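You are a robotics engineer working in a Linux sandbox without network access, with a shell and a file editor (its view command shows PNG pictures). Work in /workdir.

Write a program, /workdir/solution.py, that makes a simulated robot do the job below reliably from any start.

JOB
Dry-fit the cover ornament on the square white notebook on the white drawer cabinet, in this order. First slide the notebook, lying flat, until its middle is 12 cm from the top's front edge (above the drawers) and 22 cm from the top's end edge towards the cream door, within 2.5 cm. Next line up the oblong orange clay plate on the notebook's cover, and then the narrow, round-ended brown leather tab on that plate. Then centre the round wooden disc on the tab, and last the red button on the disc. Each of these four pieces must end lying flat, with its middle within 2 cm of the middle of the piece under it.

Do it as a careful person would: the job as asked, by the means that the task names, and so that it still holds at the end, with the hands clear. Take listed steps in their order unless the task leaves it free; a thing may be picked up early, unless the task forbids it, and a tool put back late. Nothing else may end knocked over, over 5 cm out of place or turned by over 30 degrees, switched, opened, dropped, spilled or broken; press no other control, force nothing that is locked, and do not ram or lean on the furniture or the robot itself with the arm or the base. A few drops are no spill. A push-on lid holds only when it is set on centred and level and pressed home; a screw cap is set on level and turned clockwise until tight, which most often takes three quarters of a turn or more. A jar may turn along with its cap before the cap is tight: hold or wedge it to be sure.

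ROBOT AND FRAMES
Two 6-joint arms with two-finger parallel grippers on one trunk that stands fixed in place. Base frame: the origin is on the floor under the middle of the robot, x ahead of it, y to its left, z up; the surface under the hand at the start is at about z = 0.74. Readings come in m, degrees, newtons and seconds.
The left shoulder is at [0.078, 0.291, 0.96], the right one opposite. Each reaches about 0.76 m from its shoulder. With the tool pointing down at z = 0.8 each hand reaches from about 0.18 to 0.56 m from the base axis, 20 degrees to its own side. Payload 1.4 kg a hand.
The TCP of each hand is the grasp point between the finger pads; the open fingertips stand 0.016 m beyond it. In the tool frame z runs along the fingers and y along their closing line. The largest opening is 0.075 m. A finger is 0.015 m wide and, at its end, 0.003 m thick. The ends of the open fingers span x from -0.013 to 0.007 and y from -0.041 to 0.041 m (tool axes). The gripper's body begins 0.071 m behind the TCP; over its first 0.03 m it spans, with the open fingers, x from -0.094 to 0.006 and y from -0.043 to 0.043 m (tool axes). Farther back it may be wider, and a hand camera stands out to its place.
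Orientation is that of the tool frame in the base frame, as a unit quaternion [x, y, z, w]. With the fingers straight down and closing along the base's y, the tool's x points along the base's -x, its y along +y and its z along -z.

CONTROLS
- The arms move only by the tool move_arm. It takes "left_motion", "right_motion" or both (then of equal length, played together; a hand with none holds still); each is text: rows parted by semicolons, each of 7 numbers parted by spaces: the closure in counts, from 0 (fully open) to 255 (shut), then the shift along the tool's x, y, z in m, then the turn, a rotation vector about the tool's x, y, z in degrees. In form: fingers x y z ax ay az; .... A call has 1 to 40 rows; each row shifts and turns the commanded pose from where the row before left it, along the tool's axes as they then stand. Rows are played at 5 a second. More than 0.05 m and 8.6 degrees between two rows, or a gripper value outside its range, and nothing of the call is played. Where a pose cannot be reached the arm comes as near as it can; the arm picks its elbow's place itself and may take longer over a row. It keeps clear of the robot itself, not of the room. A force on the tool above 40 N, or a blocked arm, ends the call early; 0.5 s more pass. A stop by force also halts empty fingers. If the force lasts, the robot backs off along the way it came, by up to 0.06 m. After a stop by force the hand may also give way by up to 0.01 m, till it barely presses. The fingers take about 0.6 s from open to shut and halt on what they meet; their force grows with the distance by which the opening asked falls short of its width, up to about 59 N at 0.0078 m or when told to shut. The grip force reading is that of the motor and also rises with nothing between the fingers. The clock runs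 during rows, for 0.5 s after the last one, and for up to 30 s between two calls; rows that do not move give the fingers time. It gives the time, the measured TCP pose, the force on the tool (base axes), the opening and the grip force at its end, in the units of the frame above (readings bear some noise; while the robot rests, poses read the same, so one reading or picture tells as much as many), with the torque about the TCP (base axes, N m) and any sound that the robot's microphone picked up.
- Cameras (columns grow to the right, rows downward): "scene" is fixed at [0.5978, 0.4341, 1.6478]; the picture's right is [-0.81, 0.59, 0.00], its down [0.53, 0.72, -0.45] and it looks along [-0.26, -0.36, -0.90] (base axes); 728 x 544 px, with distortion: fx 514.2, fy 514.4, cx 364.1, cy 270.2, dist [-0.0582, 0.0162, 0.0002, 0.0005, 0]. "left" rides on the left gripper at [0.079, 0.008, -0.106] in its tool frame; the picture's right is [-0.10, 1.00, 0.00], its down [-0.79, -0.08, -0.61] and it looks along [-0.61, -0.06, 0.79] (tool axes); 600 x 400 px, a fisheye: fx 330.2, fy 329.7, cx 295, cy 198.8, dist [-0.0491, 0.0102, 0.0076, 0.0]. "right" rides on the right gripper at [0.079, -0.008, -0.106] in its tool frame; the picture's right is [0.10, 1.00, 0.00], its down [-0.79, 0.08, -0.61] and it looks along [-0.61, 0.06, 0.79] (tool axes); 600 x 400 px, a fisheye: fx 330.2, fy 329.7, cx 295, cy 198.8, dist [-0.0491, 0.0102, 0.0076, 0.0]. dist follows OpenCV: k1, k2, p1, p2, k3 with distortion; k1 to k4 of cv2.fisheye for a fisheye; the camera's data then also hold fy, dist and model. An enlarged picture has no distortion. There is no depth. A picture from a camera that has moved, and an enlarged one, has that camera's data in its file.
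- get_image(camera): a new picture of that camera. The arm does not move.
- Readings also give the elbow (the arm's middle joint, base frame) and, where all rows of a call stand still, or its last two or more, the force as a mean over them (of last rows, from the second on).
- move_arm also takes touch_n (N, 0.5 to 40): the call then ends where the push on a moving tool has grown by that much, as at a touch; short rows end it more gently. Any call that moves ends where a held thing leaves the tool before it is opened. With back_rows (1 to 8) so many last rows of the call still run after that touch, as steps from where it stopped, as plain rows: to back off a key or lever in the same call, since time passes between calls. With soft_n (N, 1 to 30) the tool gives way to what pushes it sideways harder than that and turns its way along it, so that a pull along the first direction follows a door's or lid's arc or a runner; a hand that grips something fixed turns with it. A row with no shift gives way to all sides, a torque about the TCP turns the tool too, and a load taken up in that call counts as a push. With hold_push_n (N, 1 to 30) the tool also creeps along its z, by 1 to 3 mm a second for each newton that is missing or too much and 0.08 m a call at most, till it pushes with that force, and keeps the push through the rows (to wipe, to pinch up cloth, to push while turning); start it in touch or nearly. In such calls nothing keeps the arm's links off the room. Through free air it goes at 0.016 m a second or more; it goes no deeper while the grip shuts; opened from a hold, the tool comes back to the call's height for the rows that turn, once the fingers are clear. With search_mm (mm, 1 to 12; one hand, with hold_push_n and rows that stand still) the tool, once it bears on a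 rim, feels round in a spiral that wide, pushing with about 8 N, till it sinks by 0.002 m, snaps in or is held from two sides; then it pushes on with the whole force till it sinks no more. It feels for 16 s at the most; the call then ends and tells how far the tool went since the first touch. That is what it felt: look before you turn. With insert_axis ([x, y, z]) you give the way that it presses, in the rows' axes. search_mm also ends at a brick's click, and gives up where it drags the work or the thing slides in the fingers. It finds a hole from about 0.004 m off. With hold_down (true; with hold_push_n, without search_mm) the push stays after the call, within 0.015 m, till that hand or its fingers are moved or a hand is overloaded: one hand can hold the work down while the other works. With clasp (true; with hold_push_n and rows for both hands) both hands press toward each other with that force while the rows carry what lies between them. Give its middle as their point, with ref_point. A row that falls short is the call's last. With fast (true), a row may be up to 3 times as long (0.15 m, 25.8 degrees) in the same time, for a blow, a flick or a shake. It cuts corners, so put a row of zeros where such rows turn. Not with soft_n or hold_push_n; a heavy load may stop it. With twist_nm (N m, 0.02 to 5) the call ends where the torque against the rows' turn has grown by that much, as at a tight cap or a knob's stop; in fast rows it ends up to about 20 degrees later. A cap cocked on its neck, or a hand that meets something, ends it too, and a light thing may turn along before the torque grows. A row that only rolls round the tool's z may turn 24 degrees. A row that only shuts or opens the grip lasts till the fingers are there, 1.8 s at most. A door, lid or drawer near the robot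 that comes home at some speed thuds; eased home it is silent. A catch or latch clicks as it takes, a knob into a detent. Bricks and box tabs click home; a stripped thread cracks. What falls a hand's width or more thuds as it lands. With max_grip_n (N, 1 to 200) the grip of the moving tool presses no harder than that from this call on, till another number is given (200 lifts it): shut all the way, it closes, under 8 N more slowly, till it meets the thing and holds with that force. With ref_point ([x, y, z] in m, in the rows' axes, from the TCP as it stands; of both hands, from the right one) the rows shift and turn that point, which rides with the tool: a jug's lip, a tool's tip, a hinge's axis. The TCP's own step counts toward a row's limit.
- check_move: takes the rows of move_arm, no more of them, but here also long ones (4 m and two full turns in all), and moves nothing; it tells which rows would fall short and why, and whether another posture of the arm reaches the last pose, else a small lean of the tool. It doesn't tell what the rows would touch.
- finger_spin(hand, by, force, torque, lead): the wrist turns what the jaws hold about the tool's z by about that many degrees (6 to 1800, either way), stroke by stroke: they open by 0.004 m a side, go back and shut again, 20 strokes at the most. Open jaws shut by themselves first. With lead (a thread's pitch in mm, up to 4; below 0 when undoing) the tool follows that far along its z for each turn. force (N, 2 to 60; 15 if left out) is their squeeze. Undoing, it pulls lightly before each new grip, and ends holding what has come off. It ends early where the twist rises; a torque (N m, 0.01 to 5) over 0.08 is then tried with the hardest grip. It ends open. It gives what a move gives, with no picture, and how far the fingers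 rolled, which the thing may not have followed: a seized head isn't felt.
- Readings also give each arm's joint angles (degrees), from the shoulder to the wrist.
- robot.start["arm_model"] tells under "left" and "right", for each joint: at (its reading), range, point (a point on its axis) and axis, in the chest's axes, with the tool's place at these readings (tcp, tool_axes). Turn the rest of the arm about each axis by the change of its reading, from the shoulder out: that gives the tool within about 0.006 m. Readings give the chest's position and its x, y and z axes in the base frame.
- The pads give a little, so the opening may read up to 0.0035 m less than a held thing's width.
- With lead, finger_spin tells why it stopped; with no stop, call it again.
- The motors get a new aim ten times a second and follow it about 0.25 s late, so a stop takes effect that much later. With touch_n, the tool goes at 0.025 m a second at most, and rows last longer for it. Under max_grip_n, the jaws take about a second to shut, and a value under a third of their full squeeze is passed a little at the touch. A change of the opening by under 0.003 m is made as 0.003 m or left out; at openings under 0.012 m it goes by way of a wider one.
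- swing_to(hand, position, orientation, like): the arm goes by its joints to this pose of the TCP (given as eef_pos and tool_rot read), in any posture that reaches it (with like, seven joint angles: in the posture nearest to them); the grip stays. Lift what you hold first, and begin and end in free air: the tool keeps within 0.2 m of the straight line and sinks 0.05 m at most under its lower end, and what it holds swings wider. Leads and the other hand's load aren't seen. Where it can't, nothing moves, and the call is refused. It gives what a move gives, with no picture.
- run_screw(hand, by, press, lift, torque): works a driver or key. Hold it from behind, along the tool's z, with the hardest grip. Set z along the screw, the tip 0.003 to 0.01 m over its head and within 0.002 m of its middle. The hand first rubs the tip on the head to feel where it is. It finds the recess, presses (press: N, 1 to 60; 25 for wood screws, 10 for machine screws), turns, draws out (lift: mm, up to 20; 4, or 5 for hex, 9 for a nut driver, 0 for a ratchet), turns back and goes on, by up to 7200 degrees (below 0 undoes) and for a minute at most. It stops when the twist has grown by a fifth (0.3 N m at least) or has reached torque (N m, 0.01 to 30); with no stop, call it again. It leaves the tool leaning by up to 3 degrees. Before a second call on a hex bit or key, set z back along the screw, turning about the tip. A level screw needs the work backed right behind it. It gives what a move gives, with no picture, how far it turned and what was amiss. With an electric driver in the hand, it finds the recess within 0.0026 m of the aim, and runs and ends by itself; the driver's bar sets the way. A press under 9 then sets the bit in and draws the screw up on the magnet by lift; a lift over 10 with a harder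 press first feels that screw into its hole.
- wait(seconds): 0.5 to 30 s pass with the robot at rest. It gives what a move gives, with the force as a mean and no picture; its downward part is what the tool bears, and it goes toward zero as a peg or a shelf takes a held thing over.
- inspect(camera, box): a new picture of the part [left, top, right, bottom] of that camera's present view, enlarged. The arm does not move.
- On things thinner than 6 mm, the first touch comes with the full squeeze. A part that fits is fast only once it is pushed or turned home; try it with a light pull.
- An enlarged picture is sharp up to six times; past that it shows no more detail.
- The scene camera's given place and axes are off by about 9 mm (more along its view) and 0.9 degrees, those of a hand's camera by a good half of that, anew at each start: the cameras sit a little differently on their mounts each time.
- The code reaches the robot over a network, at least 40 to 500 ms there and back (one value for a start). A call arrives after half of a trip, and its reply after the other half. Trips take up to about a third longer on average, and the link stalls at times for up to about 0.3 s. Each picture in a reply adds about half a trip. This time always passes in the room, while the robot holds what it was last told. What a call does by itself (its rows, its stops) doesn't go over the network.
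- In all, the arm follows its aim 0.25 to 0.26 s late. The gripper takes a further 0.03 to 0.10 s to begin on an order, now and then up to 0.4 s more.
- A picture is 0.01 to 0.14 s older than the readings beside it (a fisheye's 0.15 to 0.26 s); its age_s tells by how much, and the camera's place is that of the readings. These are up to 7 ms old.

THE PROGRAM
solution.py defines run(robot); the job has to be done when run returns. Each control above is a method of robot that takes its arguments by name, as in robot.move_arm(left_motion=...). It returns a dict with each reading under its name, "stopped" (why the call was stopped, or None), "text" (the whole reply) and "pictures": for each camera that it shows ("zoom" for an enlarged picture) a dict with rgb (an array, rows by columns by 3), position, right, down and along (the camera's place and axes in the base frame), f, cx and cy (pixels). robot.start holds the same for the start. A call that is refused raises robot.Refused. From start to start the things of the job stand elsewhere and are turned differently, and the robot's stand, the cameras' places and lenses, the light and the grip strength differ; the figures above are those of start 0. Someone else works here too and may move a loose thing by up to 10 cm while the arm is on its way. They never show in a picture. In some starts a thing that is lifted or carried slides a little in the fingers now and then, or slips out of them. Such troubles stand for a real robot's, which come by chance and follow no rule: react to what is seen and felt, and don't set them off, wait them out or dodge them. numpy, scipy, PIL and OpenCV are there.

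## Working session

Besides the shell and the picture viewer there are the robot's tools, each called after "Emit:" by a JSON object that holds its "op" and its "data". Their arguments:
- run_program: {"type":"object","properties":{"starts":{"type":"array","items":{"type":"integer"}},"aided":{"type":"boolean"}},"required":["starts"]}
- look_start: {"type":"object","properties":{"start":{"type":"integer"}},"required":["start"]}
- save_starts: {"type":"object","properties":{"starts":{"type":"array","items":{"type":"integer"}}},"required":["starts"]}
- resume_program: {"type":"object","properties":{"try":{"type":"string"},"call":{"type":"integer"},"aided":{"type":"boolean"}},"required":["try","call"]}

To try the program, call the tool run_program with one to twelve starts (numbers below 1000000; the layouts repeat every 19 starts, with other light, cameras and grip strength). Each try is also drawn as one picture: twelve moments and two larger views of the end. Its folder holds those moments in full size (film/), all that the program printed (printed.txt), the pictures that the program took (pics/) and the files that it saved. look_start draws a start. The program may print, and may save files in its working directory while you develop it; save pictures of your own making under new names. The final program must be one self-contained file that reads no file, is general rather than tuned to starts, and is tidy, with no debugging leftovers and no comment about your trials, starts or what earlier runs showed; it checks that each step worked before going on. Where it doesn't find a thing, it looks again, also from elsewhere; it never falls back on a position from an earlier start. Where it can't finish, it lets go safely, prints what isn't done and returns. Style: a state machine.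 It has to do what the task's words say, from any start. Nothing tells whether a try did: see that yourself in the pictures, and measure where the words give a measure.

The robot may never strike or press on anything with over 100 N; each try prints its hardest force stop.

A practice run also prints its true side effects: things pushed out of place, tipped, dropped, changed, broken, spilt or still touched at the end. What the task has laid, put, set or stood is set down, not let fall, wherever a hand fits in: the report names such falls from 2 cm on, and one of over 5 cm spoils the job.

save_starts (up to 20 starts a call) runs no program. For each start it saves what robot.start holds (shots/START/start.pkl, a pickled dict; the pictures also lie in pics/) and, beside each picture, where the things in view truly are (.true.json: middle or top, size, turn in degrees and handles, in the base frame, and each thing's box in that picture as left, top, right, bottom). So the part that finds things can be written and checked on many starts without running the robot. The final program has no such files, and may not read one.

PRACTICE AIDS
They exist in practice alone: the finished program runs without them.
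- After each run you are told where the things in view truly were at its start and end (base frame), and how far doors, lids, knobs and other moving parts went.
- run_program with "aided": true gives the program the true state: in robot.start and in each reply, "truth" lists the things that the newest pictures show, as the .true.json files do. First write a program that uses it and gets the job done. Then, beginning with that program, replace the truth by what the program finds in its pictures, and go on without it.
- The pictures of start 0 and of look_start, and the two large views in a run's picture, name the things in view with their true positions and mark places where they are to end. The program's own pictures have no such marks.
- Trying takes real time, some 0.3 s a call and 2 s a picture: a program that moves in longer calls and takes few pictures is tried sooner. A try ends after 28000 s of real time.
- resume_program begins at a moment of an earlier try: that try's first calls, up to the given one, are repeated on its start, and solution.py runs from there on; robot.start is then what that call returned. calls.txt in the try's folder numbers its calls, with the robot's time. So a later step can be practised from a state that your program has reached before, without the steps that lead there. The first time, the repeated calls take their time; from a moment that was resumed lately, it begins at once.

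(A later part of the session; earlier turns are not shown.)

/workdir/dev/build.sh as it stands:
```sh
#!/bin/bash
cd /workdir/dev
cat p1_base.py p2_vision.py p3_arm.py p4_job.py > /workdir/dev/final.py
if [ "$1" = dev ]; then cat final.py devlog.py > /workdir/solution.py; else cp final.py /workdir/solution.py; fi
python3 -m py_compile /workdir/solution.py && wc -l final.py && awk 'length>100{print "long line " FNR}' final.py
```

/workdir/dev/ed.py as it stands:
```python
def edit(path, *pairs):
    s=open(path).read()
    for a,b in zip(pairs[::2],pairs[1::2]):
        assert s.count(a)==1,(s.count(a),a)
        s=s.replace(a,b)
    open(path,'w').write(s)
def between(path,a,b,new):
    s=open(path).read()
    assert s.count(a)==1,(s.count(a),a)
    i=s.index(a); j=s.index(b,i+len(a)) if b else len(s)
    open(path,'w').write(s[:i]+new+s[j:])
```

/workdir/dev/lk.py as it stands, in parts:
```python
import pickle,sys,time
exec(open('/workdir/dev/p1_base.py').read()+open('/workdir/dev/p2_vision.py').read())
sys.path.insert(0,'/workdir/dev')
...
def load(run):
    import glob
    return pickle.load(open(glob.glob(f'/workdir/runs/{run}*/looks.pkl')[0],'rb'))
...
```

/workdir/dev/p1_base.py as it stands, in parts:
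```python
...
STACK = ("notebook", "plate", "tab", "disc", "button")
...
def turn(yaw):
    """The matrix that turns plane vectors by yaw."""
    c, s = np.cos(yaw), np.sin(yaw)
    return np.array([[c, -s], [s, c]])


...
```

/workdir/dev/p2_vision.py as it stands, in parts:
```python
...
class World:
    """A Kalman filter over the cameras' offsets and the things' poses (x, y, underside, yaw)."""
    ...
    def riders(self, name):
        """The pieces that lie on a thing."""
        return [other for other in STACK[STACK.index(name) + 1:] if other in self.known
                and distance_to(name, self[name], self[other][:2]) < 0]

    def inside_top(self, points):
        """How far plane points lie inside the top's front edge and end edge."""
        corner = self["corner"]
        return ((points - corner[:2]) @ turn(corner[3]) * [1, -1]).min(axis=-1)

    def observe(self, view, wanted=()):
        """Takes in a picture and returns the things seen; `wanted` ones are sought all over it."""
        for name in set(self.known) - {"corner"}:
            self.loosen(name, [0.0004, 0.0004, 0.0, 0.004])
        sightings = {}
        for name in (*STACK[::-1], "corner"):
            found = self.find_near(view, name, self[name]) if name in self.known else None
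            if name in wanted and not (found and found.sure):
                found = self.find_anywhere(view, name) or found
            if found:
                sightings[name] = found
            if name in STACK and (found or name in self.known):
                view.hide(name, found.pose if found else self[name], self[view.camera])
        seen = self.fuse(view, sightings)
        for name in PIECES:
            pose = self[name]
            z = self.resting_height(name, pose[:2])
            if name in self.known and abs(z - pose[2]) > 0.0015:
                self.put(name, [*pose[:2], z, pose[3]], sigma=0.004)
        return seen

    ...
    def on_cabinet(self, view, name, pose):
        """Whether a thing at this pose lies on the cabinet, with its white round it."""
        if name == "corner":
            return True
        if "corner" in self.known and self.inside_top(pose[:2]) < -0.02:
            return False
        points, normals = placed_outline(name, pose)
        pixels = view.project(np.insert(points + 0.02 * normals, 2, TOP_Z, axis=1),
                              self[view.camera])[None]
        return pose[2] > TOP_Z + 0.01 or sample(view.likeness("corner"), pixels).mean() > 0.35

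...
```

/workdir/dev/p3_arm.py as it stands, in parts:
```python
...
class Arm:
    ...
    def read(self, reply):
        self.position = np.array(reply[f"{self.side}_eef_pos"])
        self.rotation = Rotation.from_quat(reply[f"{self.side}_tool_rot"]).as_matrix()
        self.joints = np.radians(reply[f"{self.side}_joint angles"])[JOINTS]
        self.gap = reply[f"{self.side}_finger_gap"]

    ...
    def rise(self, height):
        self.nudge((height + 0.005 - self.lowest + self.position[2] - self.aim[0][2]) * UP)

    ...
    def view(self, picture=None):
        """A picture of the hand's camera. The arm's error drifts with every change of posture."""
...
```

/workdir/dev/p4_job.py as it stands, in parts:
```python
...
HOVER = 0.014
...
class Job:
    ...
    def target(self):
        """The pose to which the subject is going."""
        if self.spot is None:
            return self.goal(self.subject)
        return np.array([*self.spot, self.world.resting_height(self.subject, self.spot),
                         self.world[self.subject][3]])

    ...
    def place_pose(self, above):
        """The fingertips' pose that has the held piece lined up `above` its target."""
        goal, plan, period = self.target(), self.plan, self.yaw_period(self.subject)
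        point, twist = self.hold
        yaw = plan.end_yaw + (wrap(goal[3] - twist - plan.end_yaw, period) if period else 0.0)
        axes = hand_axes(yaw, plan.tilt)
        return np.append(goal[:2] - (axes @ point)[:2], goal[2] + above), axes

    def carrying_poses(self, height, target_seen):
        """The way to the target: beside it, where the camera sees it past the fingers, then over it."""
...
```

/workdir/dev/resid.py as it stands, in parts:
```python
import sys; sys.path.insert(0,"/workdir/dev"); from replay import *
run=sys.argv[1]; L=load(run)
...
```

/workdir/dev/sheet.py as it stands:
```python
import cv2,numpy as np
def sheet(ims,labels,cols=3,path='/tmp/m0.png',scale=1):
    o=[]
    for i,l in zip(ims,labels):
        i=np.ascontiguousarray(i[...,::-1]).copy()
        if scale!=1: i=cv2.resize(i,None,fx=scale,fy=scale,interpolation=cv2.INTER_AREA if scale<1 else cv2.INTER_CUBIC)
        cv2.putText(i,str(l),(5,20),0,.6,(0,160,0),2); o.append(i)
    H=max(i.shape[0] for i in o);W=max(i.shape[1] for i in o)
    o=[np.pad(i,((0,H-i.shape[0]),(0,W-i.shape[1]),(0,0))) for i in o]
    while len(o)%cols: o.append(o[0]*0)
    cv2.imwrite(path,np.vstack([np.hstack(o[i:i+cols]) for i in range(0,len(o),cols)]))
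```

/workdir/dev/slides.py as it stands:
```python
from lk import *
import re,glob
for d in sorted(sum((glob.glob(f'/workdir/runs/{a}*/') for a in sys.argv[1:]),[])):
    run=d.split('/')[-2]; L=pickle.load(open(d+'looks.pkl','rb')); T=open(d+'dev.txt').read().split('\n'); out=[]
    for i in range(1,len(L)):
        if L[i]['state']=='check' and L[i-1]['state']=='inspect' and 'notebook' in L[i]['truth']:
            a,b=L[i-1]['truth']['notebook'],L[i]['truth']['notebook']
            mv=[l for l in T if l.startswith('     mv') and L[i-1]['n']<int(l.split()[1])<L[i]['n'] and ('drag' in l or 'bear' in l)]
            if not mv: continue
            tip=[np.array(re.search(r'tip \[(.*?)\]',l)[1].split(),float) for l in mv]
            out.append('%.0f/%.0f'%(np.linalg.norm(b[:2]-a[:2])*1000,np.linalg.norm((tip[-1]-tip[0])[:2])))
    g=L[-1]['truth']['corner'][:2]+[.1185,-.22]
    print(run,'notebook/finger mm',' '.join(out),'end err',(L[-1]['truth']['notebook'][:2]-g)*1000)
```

View /tmp/m0.png

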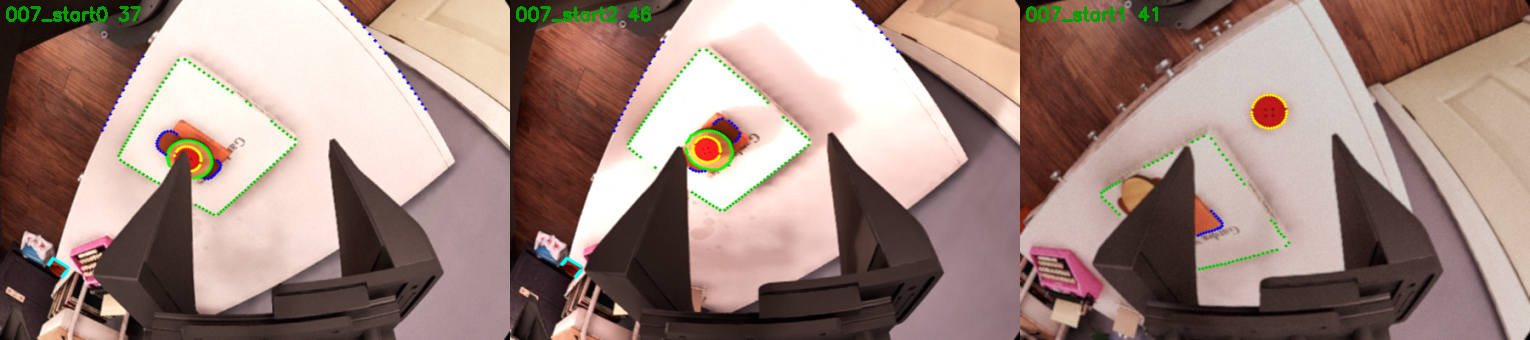

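```bash
cd /workdir/dev; cat > /tmp/e.py <<'EOF'
import sys; sys.path.insert(0,'/workdir/dev')
from ed import *
edit('p2_vision.py',
'''            if name in wanted and not (found and found.sure):
''','''            covered = name in STACK and name in self.known and any(
                np.linalg.norm((sightings[other].pose - self[other])[:2]) < 0.015
                for other in self.riders(name) if other in sightings)
            if name in wanted and not covered and not (found and found.sure):
''',
'''        """Whether a thing at this pose lies on the cabinet, with its white round it."""
        if name == "corner":
            return True
        if "corner" in self.known and self.inside_top(pose[:2]) < -0.02:
            return False
''','''        """Whether a thing at this pose is seen from above, on the cabinet, with white round it."""
        if name == "corner":
            return True
        sight = view.centre - pose[:3]
        if (sight[2] < 0.55 * np.linalg.norm(sight)
                or ("corner" in self.known and self.inside_top(pose[:2]) < -0.02)):
            return False
''')
EOF
python3 /tmp/e.py; export OMP_NUM_THREADS=1 OPENBLAS_NUM_THREADS=1; time python3 bench.py 007 009 010 015; grep -E "held" /tmp/notes.txt | tr '\n' ';'; echo; grep -E "drop (tab|pla)" /tmp/notes.txt | tr '\n' ';'; echo;  grep -E "miss" /tmp/notes.txt | grep -v "fini" | tr '\n' ';'
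```

```text
WRONG 66, drop cor 4, drop dis 1, drop not 29, drop pla 3, drop tab 24, held but ok 31, held dis MISS 8, held dis ok 29, held pla MISS 14, held pla ok 30, held tab MISS 13, held tab ok 19, miss dis 13, miss not 8, miss pla 28, miss tab 46, reset 10, seen but 318, seen cor 273, seen dis 490, seen not 534, seen pla 350, seen tab 265, sure 1510
007_start1:41 wrong tab 53; 010_start3:1 wrong corner 32; 010_start3:1 wrong button 29; 010_start5:53 wrong disc 68; 010_start5:54 wrong disc 68; 010_start5:55 wrong disc 68; 010_start5:56 wrong disc 68; 010_start5:57 wrong disc 68; 010_start5:58 wrong disc 89; 010_start5:59 wrong disc 89; 010_start5:60 wrong disc 89; 010_start5:61 wrong disc 89; 010_start5:62 wrong disc 89; 010_start5:63 wrong disc 98; 010_start5:64 wrong disc 98; 010_start5:65 wrong disc 99; 010_start5:66 wrong disc 99; 010_start5:67 wrong disc 99; 010_start5:68 wrong disc 99; 010_start6:21 wrong disc 23
007_start0:10 held plate;007_start0:11 held plate;007_start0:12 held plate;007_start0:20 held tab;007_start0:21 held tab;007_start1:12 held plate;007_start1:18 held tab;007_start1:19 held tab;007_start2:22 held plate;007_start2:23 held plate;009_start1:22 held tab;010_start3:30 held plate;010_start3:31 held plate;010_start3:32 held plate;010_start3:45 held plate;010_start3:57 held disc;010_start3:58 held disc;010_start3:59 held disc;010_start5:28 held tab;010_start7:18 held tab;010_start7:19 held tab;010_start8:17 held plate;010_start8:18 held plate;010_start8:19 held plate;010_start8:24 held tab;010_start8:25 held tab;010_start8:26 held tab;010_start8:31 held disc;010_start8:81 held disc;010_start8:88 held disc;010_start8:89 held disc;010_start8:90 held disc;015_start5:17 held plate;015_start5:29 held tab;015_start5:30 held tab;
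007_start0:28 drop tab;007_start0:33 drop tab;007_start0:34 drop tab;007_start1:24 drop tab;007_start1:29 drop tab;007_start2:36 drop tab;009_start1:29 drop tab;010_start3:41 drop tab;010_start3:51 drop plate;010_start3:52 drop plate;010_start3:68 drop tab;010_start4:34 drop tab;010_start4:35 drop tab;010_start4:38 drop plate;010_start7:25 drop tab;010_start7:30 drop tab;010_start7:33 drop tab;010_start8:34 drop tab;010_start8:35 drop tab;010_start8:36 drop tab;010_start8:37 drop tab;010_start8:38 drop tab;015_start5:33 drop tab;015_start5:37 drop tab;015_start5:38 drop tab;015_start5:39 drop tab;015_start5:44 drop tab;
007_start0:27 miss tab carry;007_start0:28 miss tab check;007_start1:24 miss tab carry;007_start1:25 miss tab carry;007_start1:30 miss disc carry;007_start1:31 miss disc carry;007_start1:32 miss disc carry;007_start1:33 miss disc check;007_start1:33 miss tab check;007_start1:41 miss plate check;007_start1:43 miss disc approach;007_start1:44 miss disc check;007_start1:44 miss plate check;007_start1:44 miss tab check;007_start1:45 miss plate check;007_start1:45 miss tab check;007_start1:53 miss disc approach;007_start1:54 miss disc check;007_start1:54 miss plate check;007_start1:54 miss tab check;007_start1:55 miss plate check;007_start1:55 miss tab check;007_start1:60 miss disc approach;007_start1:61 miss disc check;007_start1:61 miss plate check;007_start1:61 miss tab check;007_start1:62 miss plate check;007_start1:62 miss tab check;007_start1:67 miss disc inspect;007_start1:73 miss disc inspect;007_start2:29 miss plate carry;007_start2:36 miss tab carry;009_start1:20 miss plate carry;009_start1:29 miss tab carry;010_start3:14 miss notebook check;010_start3:37 miss notebook check;010_start3:51 miss plate carry;010_start3:52 miss plate carry;010_start3:58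 miss tab carry;010_start3:59 miss tab carry;010_start3:60 miss plate check;010_start4:24 miss plate carry;010_start4:25 miss plate carry;010_start4:26 miss plate carry;010_start4:31 miss tab carry;010_start4:32 miss tab carry;010_start5:33 miss plate check;010_start5:36 miss tab check;010_start5:36 miss plate check;010_start5:40 miss tab check;010_start5:40 miss plate check;010_start5:45 miss tab check;010_start5:45 miss plate check;010_start5:45 miss notebook check;010_start5:49 miss tab check;010_start5:49 miss plate check;010_start5:49 miss notebook check;010_start5:53 miss tab check;010_start5:53 miss plate check;010_start5:53 miss notebook check;010_start5:58 miss tab check;010_start5:58 miss plate check;010_start5:58 miss notebook check;010_start5:63 miss tab check;010_start5:63 miss plate check;010_start5:63 miss notebook check;010_start5:68 miss tab check;010_start5:68 miss plate check;010_start5:68 miss notebook check;010_start7:24 miss tab carry;010_start7:25 miss tab carry;010_start8:26 miss plate carry;010_start8:32 miss tab carry;010_start8:33 miss tab carry;010_start8:34 miss tab check;010_start8:37 miss tab carry;010_start8:38 miss tab carry;010_start8:41 miss tab check;010_start8:83 miss tab inspect;010_start8:84 miss tab inspect;010_start8:89 miss tab carry;010_start8:90 miss tab carry;015_start5:37 miss tab carry;015_start5:38 miss tab carry;015_start5:39 miss tab check;
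real	2m51.602s
user	5m27.600s
sys	0m1.532s
```

```bash
cd /workdir/dev; python3 why.py tab 010_start7:18,19 015_start5:29,33,37,38,39 010_start8:25,34 010_start4:34 007_start0:28,33; cp /tmp/m0.png /tmp/m1.png; python3 why.py plate 007_start0:10 010_start8:17,18 015_start5:17 010_start3:45,51
```

```text
010_start7 18 carry
   guess-prior [-2. -4.] in sight 43 of 54 marks 35 good 23 REJ hue [13.1 15.3 16. ] val [24.7 42.  70.8]
010_start7 19 carry
   guess-prior [-2.  0.] in sight 37 of 54 marks 35 good 23 REJ hue [13.5 15.3 16. ] val [24.5 45.3 71. ]
015_start5 29 carry
   guess-prior [-2. -2.] in sight 38 of 54 marks 27 good 23 REJ hue [11.7 14.4 15.1] val [28.7 47.5 65. ]
015_start5 33 approach
   guess-prior [  4. -20.] in sight 17 of 54 marks 15 good 14 ok hue [ 0.  0. 11.] val [ 0.   0.  47.7]
015_start5 37 carry
   guess-prior [ 0. -4.] in sight 34 of 54 marks 32 good 24 ok hue [10.2 12.8 22.3] val [38.1 54.3 66.1]
   guess-prior [-0.3 -4.9] in sight 34 of 54 marks 33 good 26 ok hue [ 9.8 12.9 22.5] val [38.6 54.9 68.2]
   guess-prior [ 1.  -4.9] in sight 34 of 54 marks 32 good 26 ok hue [ 9.8 12.9 22.5] val [38.7 54.8 68.2]
015_start5 38 carry
   guess-prior [ 0. -4.] in sight 34 of 54 marks 32 good 26 ok hue [10.3 13.6 24.1] val [32.6 51.9 60.7]
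   guess-prior [-0.3 -6.5] in sight 34 of 54 marks 33 good 27 ok hue [10.2 13.5 24. ] val [33.9 52.8 62.8]
   guess-prior [-70.5 288.5] in sight 50 of 54 marks 29 good 26 REJ hue [14.8 15.3 28.1] val [53.6 60.7 70.7]
015_start5 39 check
   guess-prior [-2. -6.] in sight 29 of 54 marks 26 good 24 ok hue [13.5 28.1 34.7] val [47.7 68.1 92.5]
010_start8 25 carry
   guess-prior [ 2. -8.] in sight 40 of 54 marks 24 good 20 REJ hue [ 8.2 12.5 13.8] val [14.6 42.7 69.1]
010_start8 34 check
   guess-prior [-10. -12.] in sight 28 of 54 marks 26 good 25 ok hue [14.1 34.4 36.8] val [53.6 90.8 93.6]
   guess-prior [-12.4 -12.3] in sight 27 of 54 marks 25 good 25 ok hue [13.9 33.8 36.8] val [52.5 90.7 94.1]
   guess-prior [-11.6 -12.5] in sight 27 of 54 marks 25 good 25 ok hue [13.9 33.8 36.8] val [52.5 90.7 94.1]
010_start4 34 inspect
   guess-prior [-2.  0.] in sight 25 of 54 marks 24 good 21 ok hue [15.1 26.2 28.9] val [45.5 75.4 82.4]
007_start0 28 check
   guess-prior [-4. -8.] in sight 27 of 54 marks 26 good 26 ok hue [14.2 28.6 35.5] val [43.5 67.3 92.7]
007_start0 33 carry
   guess-prior [0. 6.] in sight 25 of 54 marks 21 good 18 ok hue [-0.1 14.8 31.3] val [53.4 74.8 88.1]
007_start0 10 carry
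   guess-prior [-6.  2.] in sight 54 of 70 marks 39 good 29 REJ hue [11.1 15.3 17.5] val [70.4 89.3 97.7]
010_start8 17 carry
   guess-prior [  6. -14.] in sight 49 of 70 marks 26 good 24 REJ hue [ 7.5  9.1 10.8] val [31.6 44.  63.5]
010_start8 18 carry
   guess-prior [ 2. -4.] in sight 54 of 70 marks 38 good 25 REJ hue [ 9.1 10.3 12.9] val [37.  59.9 85.7]
015_start5 17 carry
   guess-prior [-2.  0.] in sight 61 of 70 marks 50 good 38 REJ hue [ 9.3 10.8 13.3] val [51.3 81.4 96.9]
010_start3 45 carry
   guess-prior [0. 0.] in sight 65 of 70 marks 48 good 39 REJ hue [10.1 10.7 14. ] val [49.9 59.2 87.5]
010_start3 51 carry
   guess-prior [ 4. -6.] in sight 38 of 70 marks 37 good 36 ok hue [10.1 12.6 13.4] val [25.1 49.  85.6]
   guess-prior [ 4.  -6.1] in sight 38 of 70 marks 37 good 36 ok hue [10.1 12.6 13.4] val [25.1 49.  85.6]
   guess-prior [ 4.  -6.8] in sight 38 of 70 marks 37 good 36 ok hue [10.1 12.6 13.4] val [25.1 49.  85.6]
```

View /tmp/m1.png

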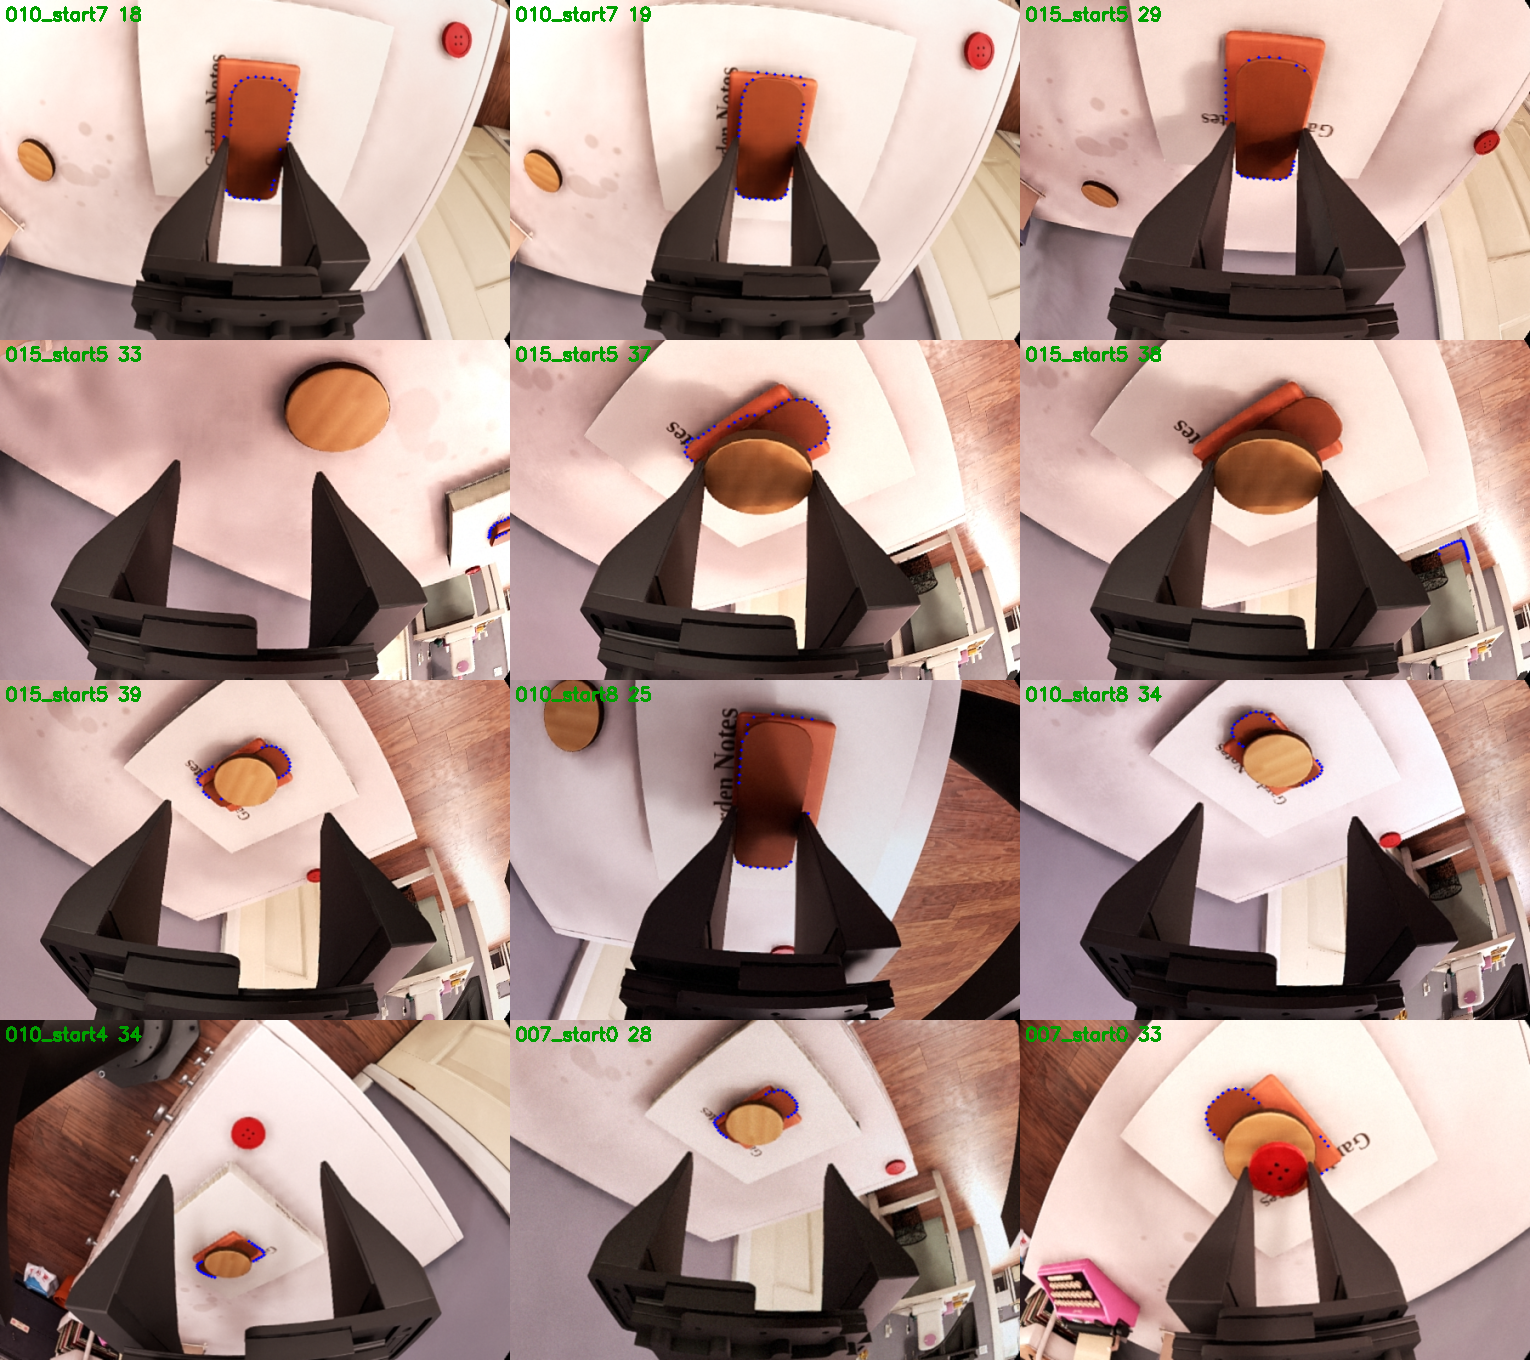

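```bash
cd /workdir/dev; cat > /tmp/e.py <<'EOF'
import sys; sys.path.insert(0,'/workdir/dev')
from ed import *
between('p4_job.py','    def carrying_poses(self, height, target_seen):','    def carried_pose','''    def carrying_poses(self, height, target_seen):
        """The way to the target: beside it, where the camera sees past the fingers, and over it."""
        tip, axes = self.place_pose(HOVER)
        ahead, sideways = turn(self.plan.end_yaw).T
        ahead = ahead * (-0.04 if self.subject == "plate" else 0.01)
        near = np.copysign(0.07, sideways @ (self.arm.tip - tip)[:2]) * sideways
        above = max(2 * HOVER, height - self.target()[2])
        if np.linalg.norm((self.arm.tip - tip)[:2]) > 0.08:
            yield np.append(tip[:2] + ahead + near, height + 0.003), axes
        self.arm.rise(self.target()[2] + above)
        yield self.place_pose(above)
        for aside in (-near, near):
            if not target_seen():
                yield np.append(tip[:2] + ahead + aside, self.target()[2] + above), axes
                yield self.place_pose(above)

''')
EOF
python3 /tmp/e.py && ./build.sh dev | head -1
```

```text
1366 final.py
```

Emit:
{"op": "run_program", "data": {"starts": [6,9,10], "aided": true}}

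```text
start 6: the program ran to its end; ended at 560 s after 308 calls; force stops 0; side effects: none; picture: runs/017_start6/film.png
truly, at the start (base frame, m): notebook middle [0.58, 0.09, 0.75], turned 180.0 degrees; side cabinet top top [0.562, -0.15, 0.74], turned -90.0 degrees; polymer clay slab middle [0.448, -0.111, 0.744], turned 180.0 degrees; stiff leather tab middle [0.498, -0.218, 0.741], turned 180.0 degrees; wooden magnet blank middle [0.597, -0.18, 0.744], turned -102.0 degrees; coat button middle [0.377, 0.142, 0.742], turned 159.0 degrees; typewriter z key middle [0.439, -0.323, 0.766], slid to -0.0 (shut 0.0, open 0.003); typewriter a key middle [0.458, -0.317, 0.772], slid to -0.0 (shut 0.0, open 0.003); typewriter q key middle [0.473, -0.317, 0.778], slid to -0.0 (shut 0.0, open 0.003); typewriter s key middle [0.453, -0.329, 0.772], slid to -0.0 (shut 0.0, open 0.003); typewriter x key middle [0.435, -0.335, 0.766], slid to -0.0 (shut 0.0, open 0.003); typewriter w key middle [0.469, -0.328, 0.778], slid to -0.0 (shut 0.0, open 0.003); typewriter d key middle [0.448, -0.341, 0.772], slid to -0.0 (shut 0.0, open 0.003); typewriter c key middle [0.43, -0.347, 0.766], slid to -0.0 (shut 0.0, open 0.003); typewriter e key middle [0.464, -0.34, 0.778], slid to -0.0 (shut 0.0, open 0.003); typewriter space bar middle [0.413, -0.354, 0.762], slid to -0.0 (shut 0.0, open 0.003)
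truly, at the end (base frame, m): notebook middle [0.467, 0.006, 0.75], turned 178.0 degrees; side cabinet top top [0.562, -0.15, 0.74], turned -90.0 degrees; polymer clay slab middle [0.463, 0.005, 0.764], turned 178.0 degrees; stiff leather tab middle [0.458, 0.0, 0.769], turned 178.0 degrees; wooden magnet blank middle [0.463, 0.005, 0.774], turned -78.0 degrees; coat button middle [0.46, 0.006, 0.781], turned 153.0 degrees; typewriter space bar middle [0.413, -0.354, 0.762], slid to -0.0 (shut 0.0, open 0.003); typewriter n key middle [0.415, -0.383, 0.766], slid to -0.0 (shut 0.0, open 0.003); typewriter b key middle [0.42, -0.371, 0.766], slid to -0.0 (shut 0.0, open 0.003); typewriter m key middle [0.411, -0.395, 0.766], slid to -0.0 (shut 0.0, open 0.003); typewriter v key middle [0.425, -0.359, 0.766], slid to -0.0 (shut 0.0, open 0.003); typewriter c key middle [0.43, -0.347, 0.766], slid to -0.0 (shut 0.0, open 0.003); typewriter x key middle [0.435, -0.335, 0.766], slid to -0.0 (shut 0.0, open 0.003); typewriter j key middle [0.429, -0.388, 0.772], slid to -0.0 (shut 0.0, open 0.003); typewriter h key middle [0.434, -0.376, 0.772], slid to -0.0 (shut 0.0, open 0.003); typewriter k key middle [0.424, -0.4, 0.772], slid to -0.0 (shut 0.0, open 0.003)
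truly, parts that move: typewriter z key slides from 0 (shut) to 3 (open) mm: -0 at the start, -0 to -0 on the way, -0 at the end; typewriter a key slides from 0 (shut) to 3 (open) mm: -0 at the start, -0 to -0 on the way, -0 at the end; typewriter q key slides from 0 (shut) to 3 (open) mm: -0 at the start, -0 to -0 on the way, -0 at the end; typewriter s key slides from 0 (shut) to 3 (open) mm: -0 at the start, -0 to -0 on the way, -0 at the end; typewriter x key slides from 0 (shut) to 3 (open) mm: -0 at the start, -0 to -0 on the way, -0 at the end; typewriter w key slides from 0 (shut) to 3 (open) mm: -0 at the start, -0 to -0 on the way, -0 at the end; typewriter d key slides from 0 (shut) to 3 (open) mm: -0 at the start, -0 to -0 on the way, -0 at the end; typewriter c key slides from 0 (shut) to 3 (open) mm: -0 at the start, -0 to -0 on the way, -0 at the end
Done: the notebook is in its place, with plate, tab, disc and button stacked on it.
sur sli:not sli:not sli:not app:pla pla app:tab pla app:dis pla app:but pla fin | calls 308 looks 39

start 9: the program ran to its end; ended at 532 s after 308 calls; force stops 0; side effects: none; picture: runs/017_start9/film.png
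truly, at the start (base frame, m): notebook middle [0.53, 0.14, 0.75], turned 180.0 degrees; side cabinet top top [0.512, -0.1, 0.74], turned -90.0 degrees; polymer clay slab middle [0.406, -0.055, 0.744], turned 180.0 degrees; stiff leather tab middle [0.354, -0.183, 0.741], turned 180.0 degrees; wooden magnet blank middle [0.439, -0.174, 0.744], turned 127.0 degrees; coat button middle [0.34, 0.223, 0.742], turned 56.0 degrees; typewriter a key middle [0.408, -0.267, 0.772], slid to -0.0 (shut 0.0, open 0.003); typewriter z key middle [0.389, -0.273, 0.766], slid to -0.0 (shut 0.0, open 0.003); typewriter q key middle [0.423, -0.267, 0.778], slid to -0.0 (shut 0.0, open 0.003); typewriter s key middle [0.403, -0.279, 0.772], slid to -0.0 (shut 0.0, open 0.003); typewriter w key middle [0.419, -0.278, 0.778], slid to -0.0 (shut 0.0, open 0.003); typewriter x key middle [0.385, -0.285, 0.766], slid to -0.0 (shut 0.0, open 0.003); typewriter d key middle [0.398, -0.291, 0.772], slid to -0.0 (shut 0.0, open 0.003); typewriter e key middle [0.414, -0.29, 0.778], slid to -0.0 (shut 0.0, open 0.003); typewriter c key middle [0.38, -0.297, 0.766], slid to -0.0 (shut 0.0, open 0.003); typewriter f key middle [0.393, -0.303, 0.772], slid to -0.0 (shut 0.0, open 0.003)
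truly, at the end (base frame, m): notebook middle [0.413, 0.059, 0.75], turned 177.0 degrees; side cabinet top top [0.512, -0.1, 0.74], turned -90.0 degrees; polymer clay slab middle [0.409, 0.062, 0.764], turned 177.0 degrees; stiff leather tab middle [0.403, 0.055, 0.769], turned 177.0 degrees; wooden magnet blank middle [0.405, 0.056, 0.774], turned 127.0 degrees; coat button middle [0.402, 0.057, 0.781], turned 50.0 degrees; typewriter m key middle [0.361, -0.345, 0.766], slid to -0.0 (shut 0.0, open 0.003); typewriter n key middle [0.365, -0.333, 0.766], slid to -0.0 (shut 0.0, open 0.003); typewriter k key middle [0.374, -0.35, 0.772], slid to -0.0 (shut 0.0, open 0.003); typewriter l key middle [0.369, -0.362, 0.772], slid to -0.0 (shut 0.0, open 0.003); typewriter j key middle [0.379, -0.338, 0.772], slid to -0.0 (shut 0.0, open 0.003); typewriter b key middle [0.37, -0.321, 0.766], slid to -0.0 (shut 0.0, open 0.003); typewriter o key middle [0.385, -0.361, 0.778], slid to -0.0 (shut 0.0, open 0.003); typewriter h key middle [0.384, -0.326, 0.772], slid to -0.0 (shut 0.0, open 0.003); typewriter i key middle [0.39, -0.35, 0.778], slid to -0.0 (shut 0.0, open 0.003); typewriter space bar middle [0.363, -0.304, 0.762], slid to -0.0 (shut 0.0, open 0.003)
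truly, parts that move: typewriter a key slides from 0 (shut) to 3 (open) mm: -0 at the start, -0 to -0 on the way, -0 at the end; typewriter z key slides from 0 (shut) to 3 (open) mm: -0 at the start, -0 to -0 on the way, -0 at the end; typewriter q key slides from 0 (shut) to 3 (open) mm: -0 at the start, -0 to -0 on the way, -0 at the end; typewriter s key slides from 0 (shut) to 3 (open) mm: -0 at the start, -0 to -0 on the way, -0 at the end; typewriter w key slides from 0 (shut) to 3 (open) mm: -0 at the start, -0 to -0 on the way, -0 at the end; typewriter x key slides from 0 (shut) to 3 (open) mm: -0 at the start, -0 to -0 on the way, -0 at the end; typewriter d key slides from 0 (shut) to 3 (open) mm: -0 at the start, -0 to -0 on the way, -0 at the end; typewriter e key slides from 0 (shut) to 3 (open) mm: -0 at the start, -0 to -0 on the way, -0 at the end
Done: the notebook is in its place, with plate, tab, disc and button stacked on it.
sur sli:not sli:not sli:pla app:pla pla app:tab pla app:dis pla app:but pla fin | calls 308 looks 38

start 10: the program ran to its end; ended at 528 s after 301 calls; force stops 0; side effects: none; picture: runs/017_start10/film.png
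truly, at the start (base frame, m): notebook middle [0.53, 0.14, 0.75], turned 180.0 degrees; side cabinet top top [0.512, -0.1, 0.74], turned -90.0 degrees; polymer clay slab middle [0.498, -0.185, 0.744], turned 180.0 degrees; stiff leather tab middle [0.325, -0.201, 0.741], turned 180.0 degrees; wooden magnet blank middle [0.405, -0.099, 0.744], turned -36.0 degrees; coat button middle [0.394, 0.21, 0.742], turned -92.0 degrees; typewriter a key middle [0.408, -0.267, 0.772], slid to -0.0 (shut 0.0, open 0.003); typewriter z key middle [0.389, -0.273, 0.766], slid to -0.0 (shut 0.0, open 0.003); typewriter q key middle [0.423, -0.267, 0.778], slid to -0.0 (shut 0.0, open 0.003); typewriter s key middle [0.403, -0.279, 0.772], slid to -0.0 (shut 0.0, open 0.003); typewriter x key middle [0.385, -0.285, 0.766], slid to -0.0 (shut 0.0, open 0.003); typewriter w key middle [0.419, -0.278, 0.778], slid to -0.0 (shut 0.0, open 0.003); typewriter d key middle [0.398, -0.291, 0.772], slid to -0.0 (shut 0.0, open 0.003); typewriter e key middle [0.414, -0.29, 0.778], slid to -0.0 (shut 0.0, open 0.003); typewriter c key middle [0.38, -0.297, 0.766], slid to -0.0 (shut 0.0, open 0.003); typewriter space bar middle [0.363, -0.304, 0.762], slid to -0.0 (shut 0.0, open 0.003)
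truly, at the end (base frame, m): notebook middle [0.414, 0.059, 0.75], turned 177.0 degrees; side cabinet top top [0.512, -0.1, 0.74], turned -90.0 degrees; polymer clay slab middle [0.41, 0.057, 0.764], turned 177.0 degrees; stiff leather tab middle [0.408, 0.054, 0.769], turned 178.0 degrees; wooden magnet blank middle [0.408, 0.053, 0.774], turned -35.0 degrees; coat button middle [0.404, 0.055, 0.781], turned -98.0 degrees; typewriter m key middle [0.361, -0.345, 0.766], slid to -0.0 (shut 0.0, open 0.003); typewriter n key middle [0.365, -0.333, 0.766], slid to -0.0 (shut 0.0, open 0.003); typewriter space bar middle [0.363, -0.304, 0.762], slid to -0.0 (shut 0.0, open 0.003); typewriter b key middle [0.37, -0.321, 0.766], slid to -0.0 (shut 0.0, open 0.003); typewriter k key middle [0.374, -0.35, 0.772], slid to -0.0 (shut 0.0, open 0.003); typewriter j key middle [0.379, -0.338, 0.772], slid to -0.0 (shut 0.0, open 0.003); typewriter l key middle [0.369, -0.362, 0.772], slid to -0.0 (shut 0.0, open 0.003); typewriter h key middle [0.384, -0.326, 0.772], slid to -0.0 (shut 0.0, open 0.003); typewriter v key middle [0.375, -0.309, 0.766], slid to -0.0 (shut 0.0, open 0.003); typewriter i key middle [0.39, -0.35, 0.778], slid to -0.0 (shut 0.0, open 0.003)
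truly, parts that move: typewriter a key slides from 0 (shut) to 3 (open) mm: -0 at the start, -0 to -0 on the way, -0 at the end; typewriter z key slides from 0 (shut) to 3 (open) mm: -0 at the start, -0 to -0 on the way, -0 at the end; typewriter q key slides from 0 (shut) to 3 (open) mm: -0 at the start, -0 to -0 on the way, -0 at the end; typewriter s key slides from 0 (shut) to 3 (open) mm: -0 at the start, -0 to -0 on the way, -0 at the end; typewriter x key slides from 0 (shut) to 3 (open) mm: -0 at the start, -0 to -0 on the way, -0 at the end; typewriter w key slides from 0 (shut) to 3 (open) mm: -0 at the start, -0 to -0 on the way, -0 at the end; typewriter d key slides from 0 (shut) to 3 (open) mm: -0 at the start, -0 to -0 on the way, -0 at the end; typewriter e key slides from 0 (shut) to 3 (open) mm: -0 at the start, -0 to -0 on the way, -0 at the end
Done: the notebook is in its place, with plate, tab, disc and button stacked on it.
sur sli:not sli:not sli:not app:pla pla app:tab pla app:dis pla app:but pla fin | calls 301 looks 38
```

```bash
cd /workdir/dev; cat > rep.py <<'EOF'
from lk import *
import glob,re
for d in sorted(sum((glob.glob(f'/workdir/runs/{a}*/') for a in sys.argv[1:]),[])):
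    run=d.split('/')[-2]; L=pickle.load(open(d+'looks.pkl','rb')); T=open(d+'dev.txt').read(); t=L[-1]['truth']
    w=World(); w.mean=L[-1]['after']
    o=''
    if t:
        g=t['corner'][:2]+[.1185,-.22]
        o='true '+' '.join('%s%s'%(n[:3],((t[n][:2]-(t[STACK[i-1]][:2] if i else g))*1000).round().astype(int)) for i,n in enumerate(STACK))
    c=w['corner']; g=c[:2]+turn(c[3])@[.12,-.22]
    o+=' est '+' '.join('%s'%((w[n][:2]-(w[STACK[i-1]][:2] if i else g))*1000).round().astype(int) for i,n in enumerate(STACK))
    print(run,o,'stops',T.count('STOPPED'),'sounds',T.count('TEXT'),'missed',T.count('STATE missed'),'surveys',T.count('STATE survey'),'survey looks',sum(e['state']=='survey' for e in L))
EOF
python3 rep.py 017; python3 slides.py 017
```

```text
017_start10 true not[ 1 -1] pla[-4 -2] tab[-2 -3] dis[ 0 -1] but[-4  2] est [-3  0] [-3 -3] [-2 -2] [-1  0] [-3  1] stops 0 sounds 0 missed 0 surveys 1 survey looks 3
017_start6 true not[ 4 -4] pla[-4 -1] tab[-5 -5] dis[5 5] but[-3  1] est [ 0 -4] [-4 -2] [-4 -5] [4 6] [-2  0] stops 0 sounds 0 missed 0 surveys 1 survey looks 3
017_start9 true not[ 0 -1] pla[-4  3] tab[-6 -7] dis[2 1] but[-3  1] est [-5  0] [-4  2] [-5 -7] [1 2] [-2  1] stops 0 sounds 0 missed 0 surveys 1 survey looks 4
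017_start10 notebook/finger mm 48/51 81/97 17/14 end err [ 1. -1.]
017_start6 notebook/finger mm 54/101 49/77 38/30 end err [ 4. -4.]
017_start9 notebook/finger mm 114/109 28/24 0/34 end err [ 0. -1.]
```

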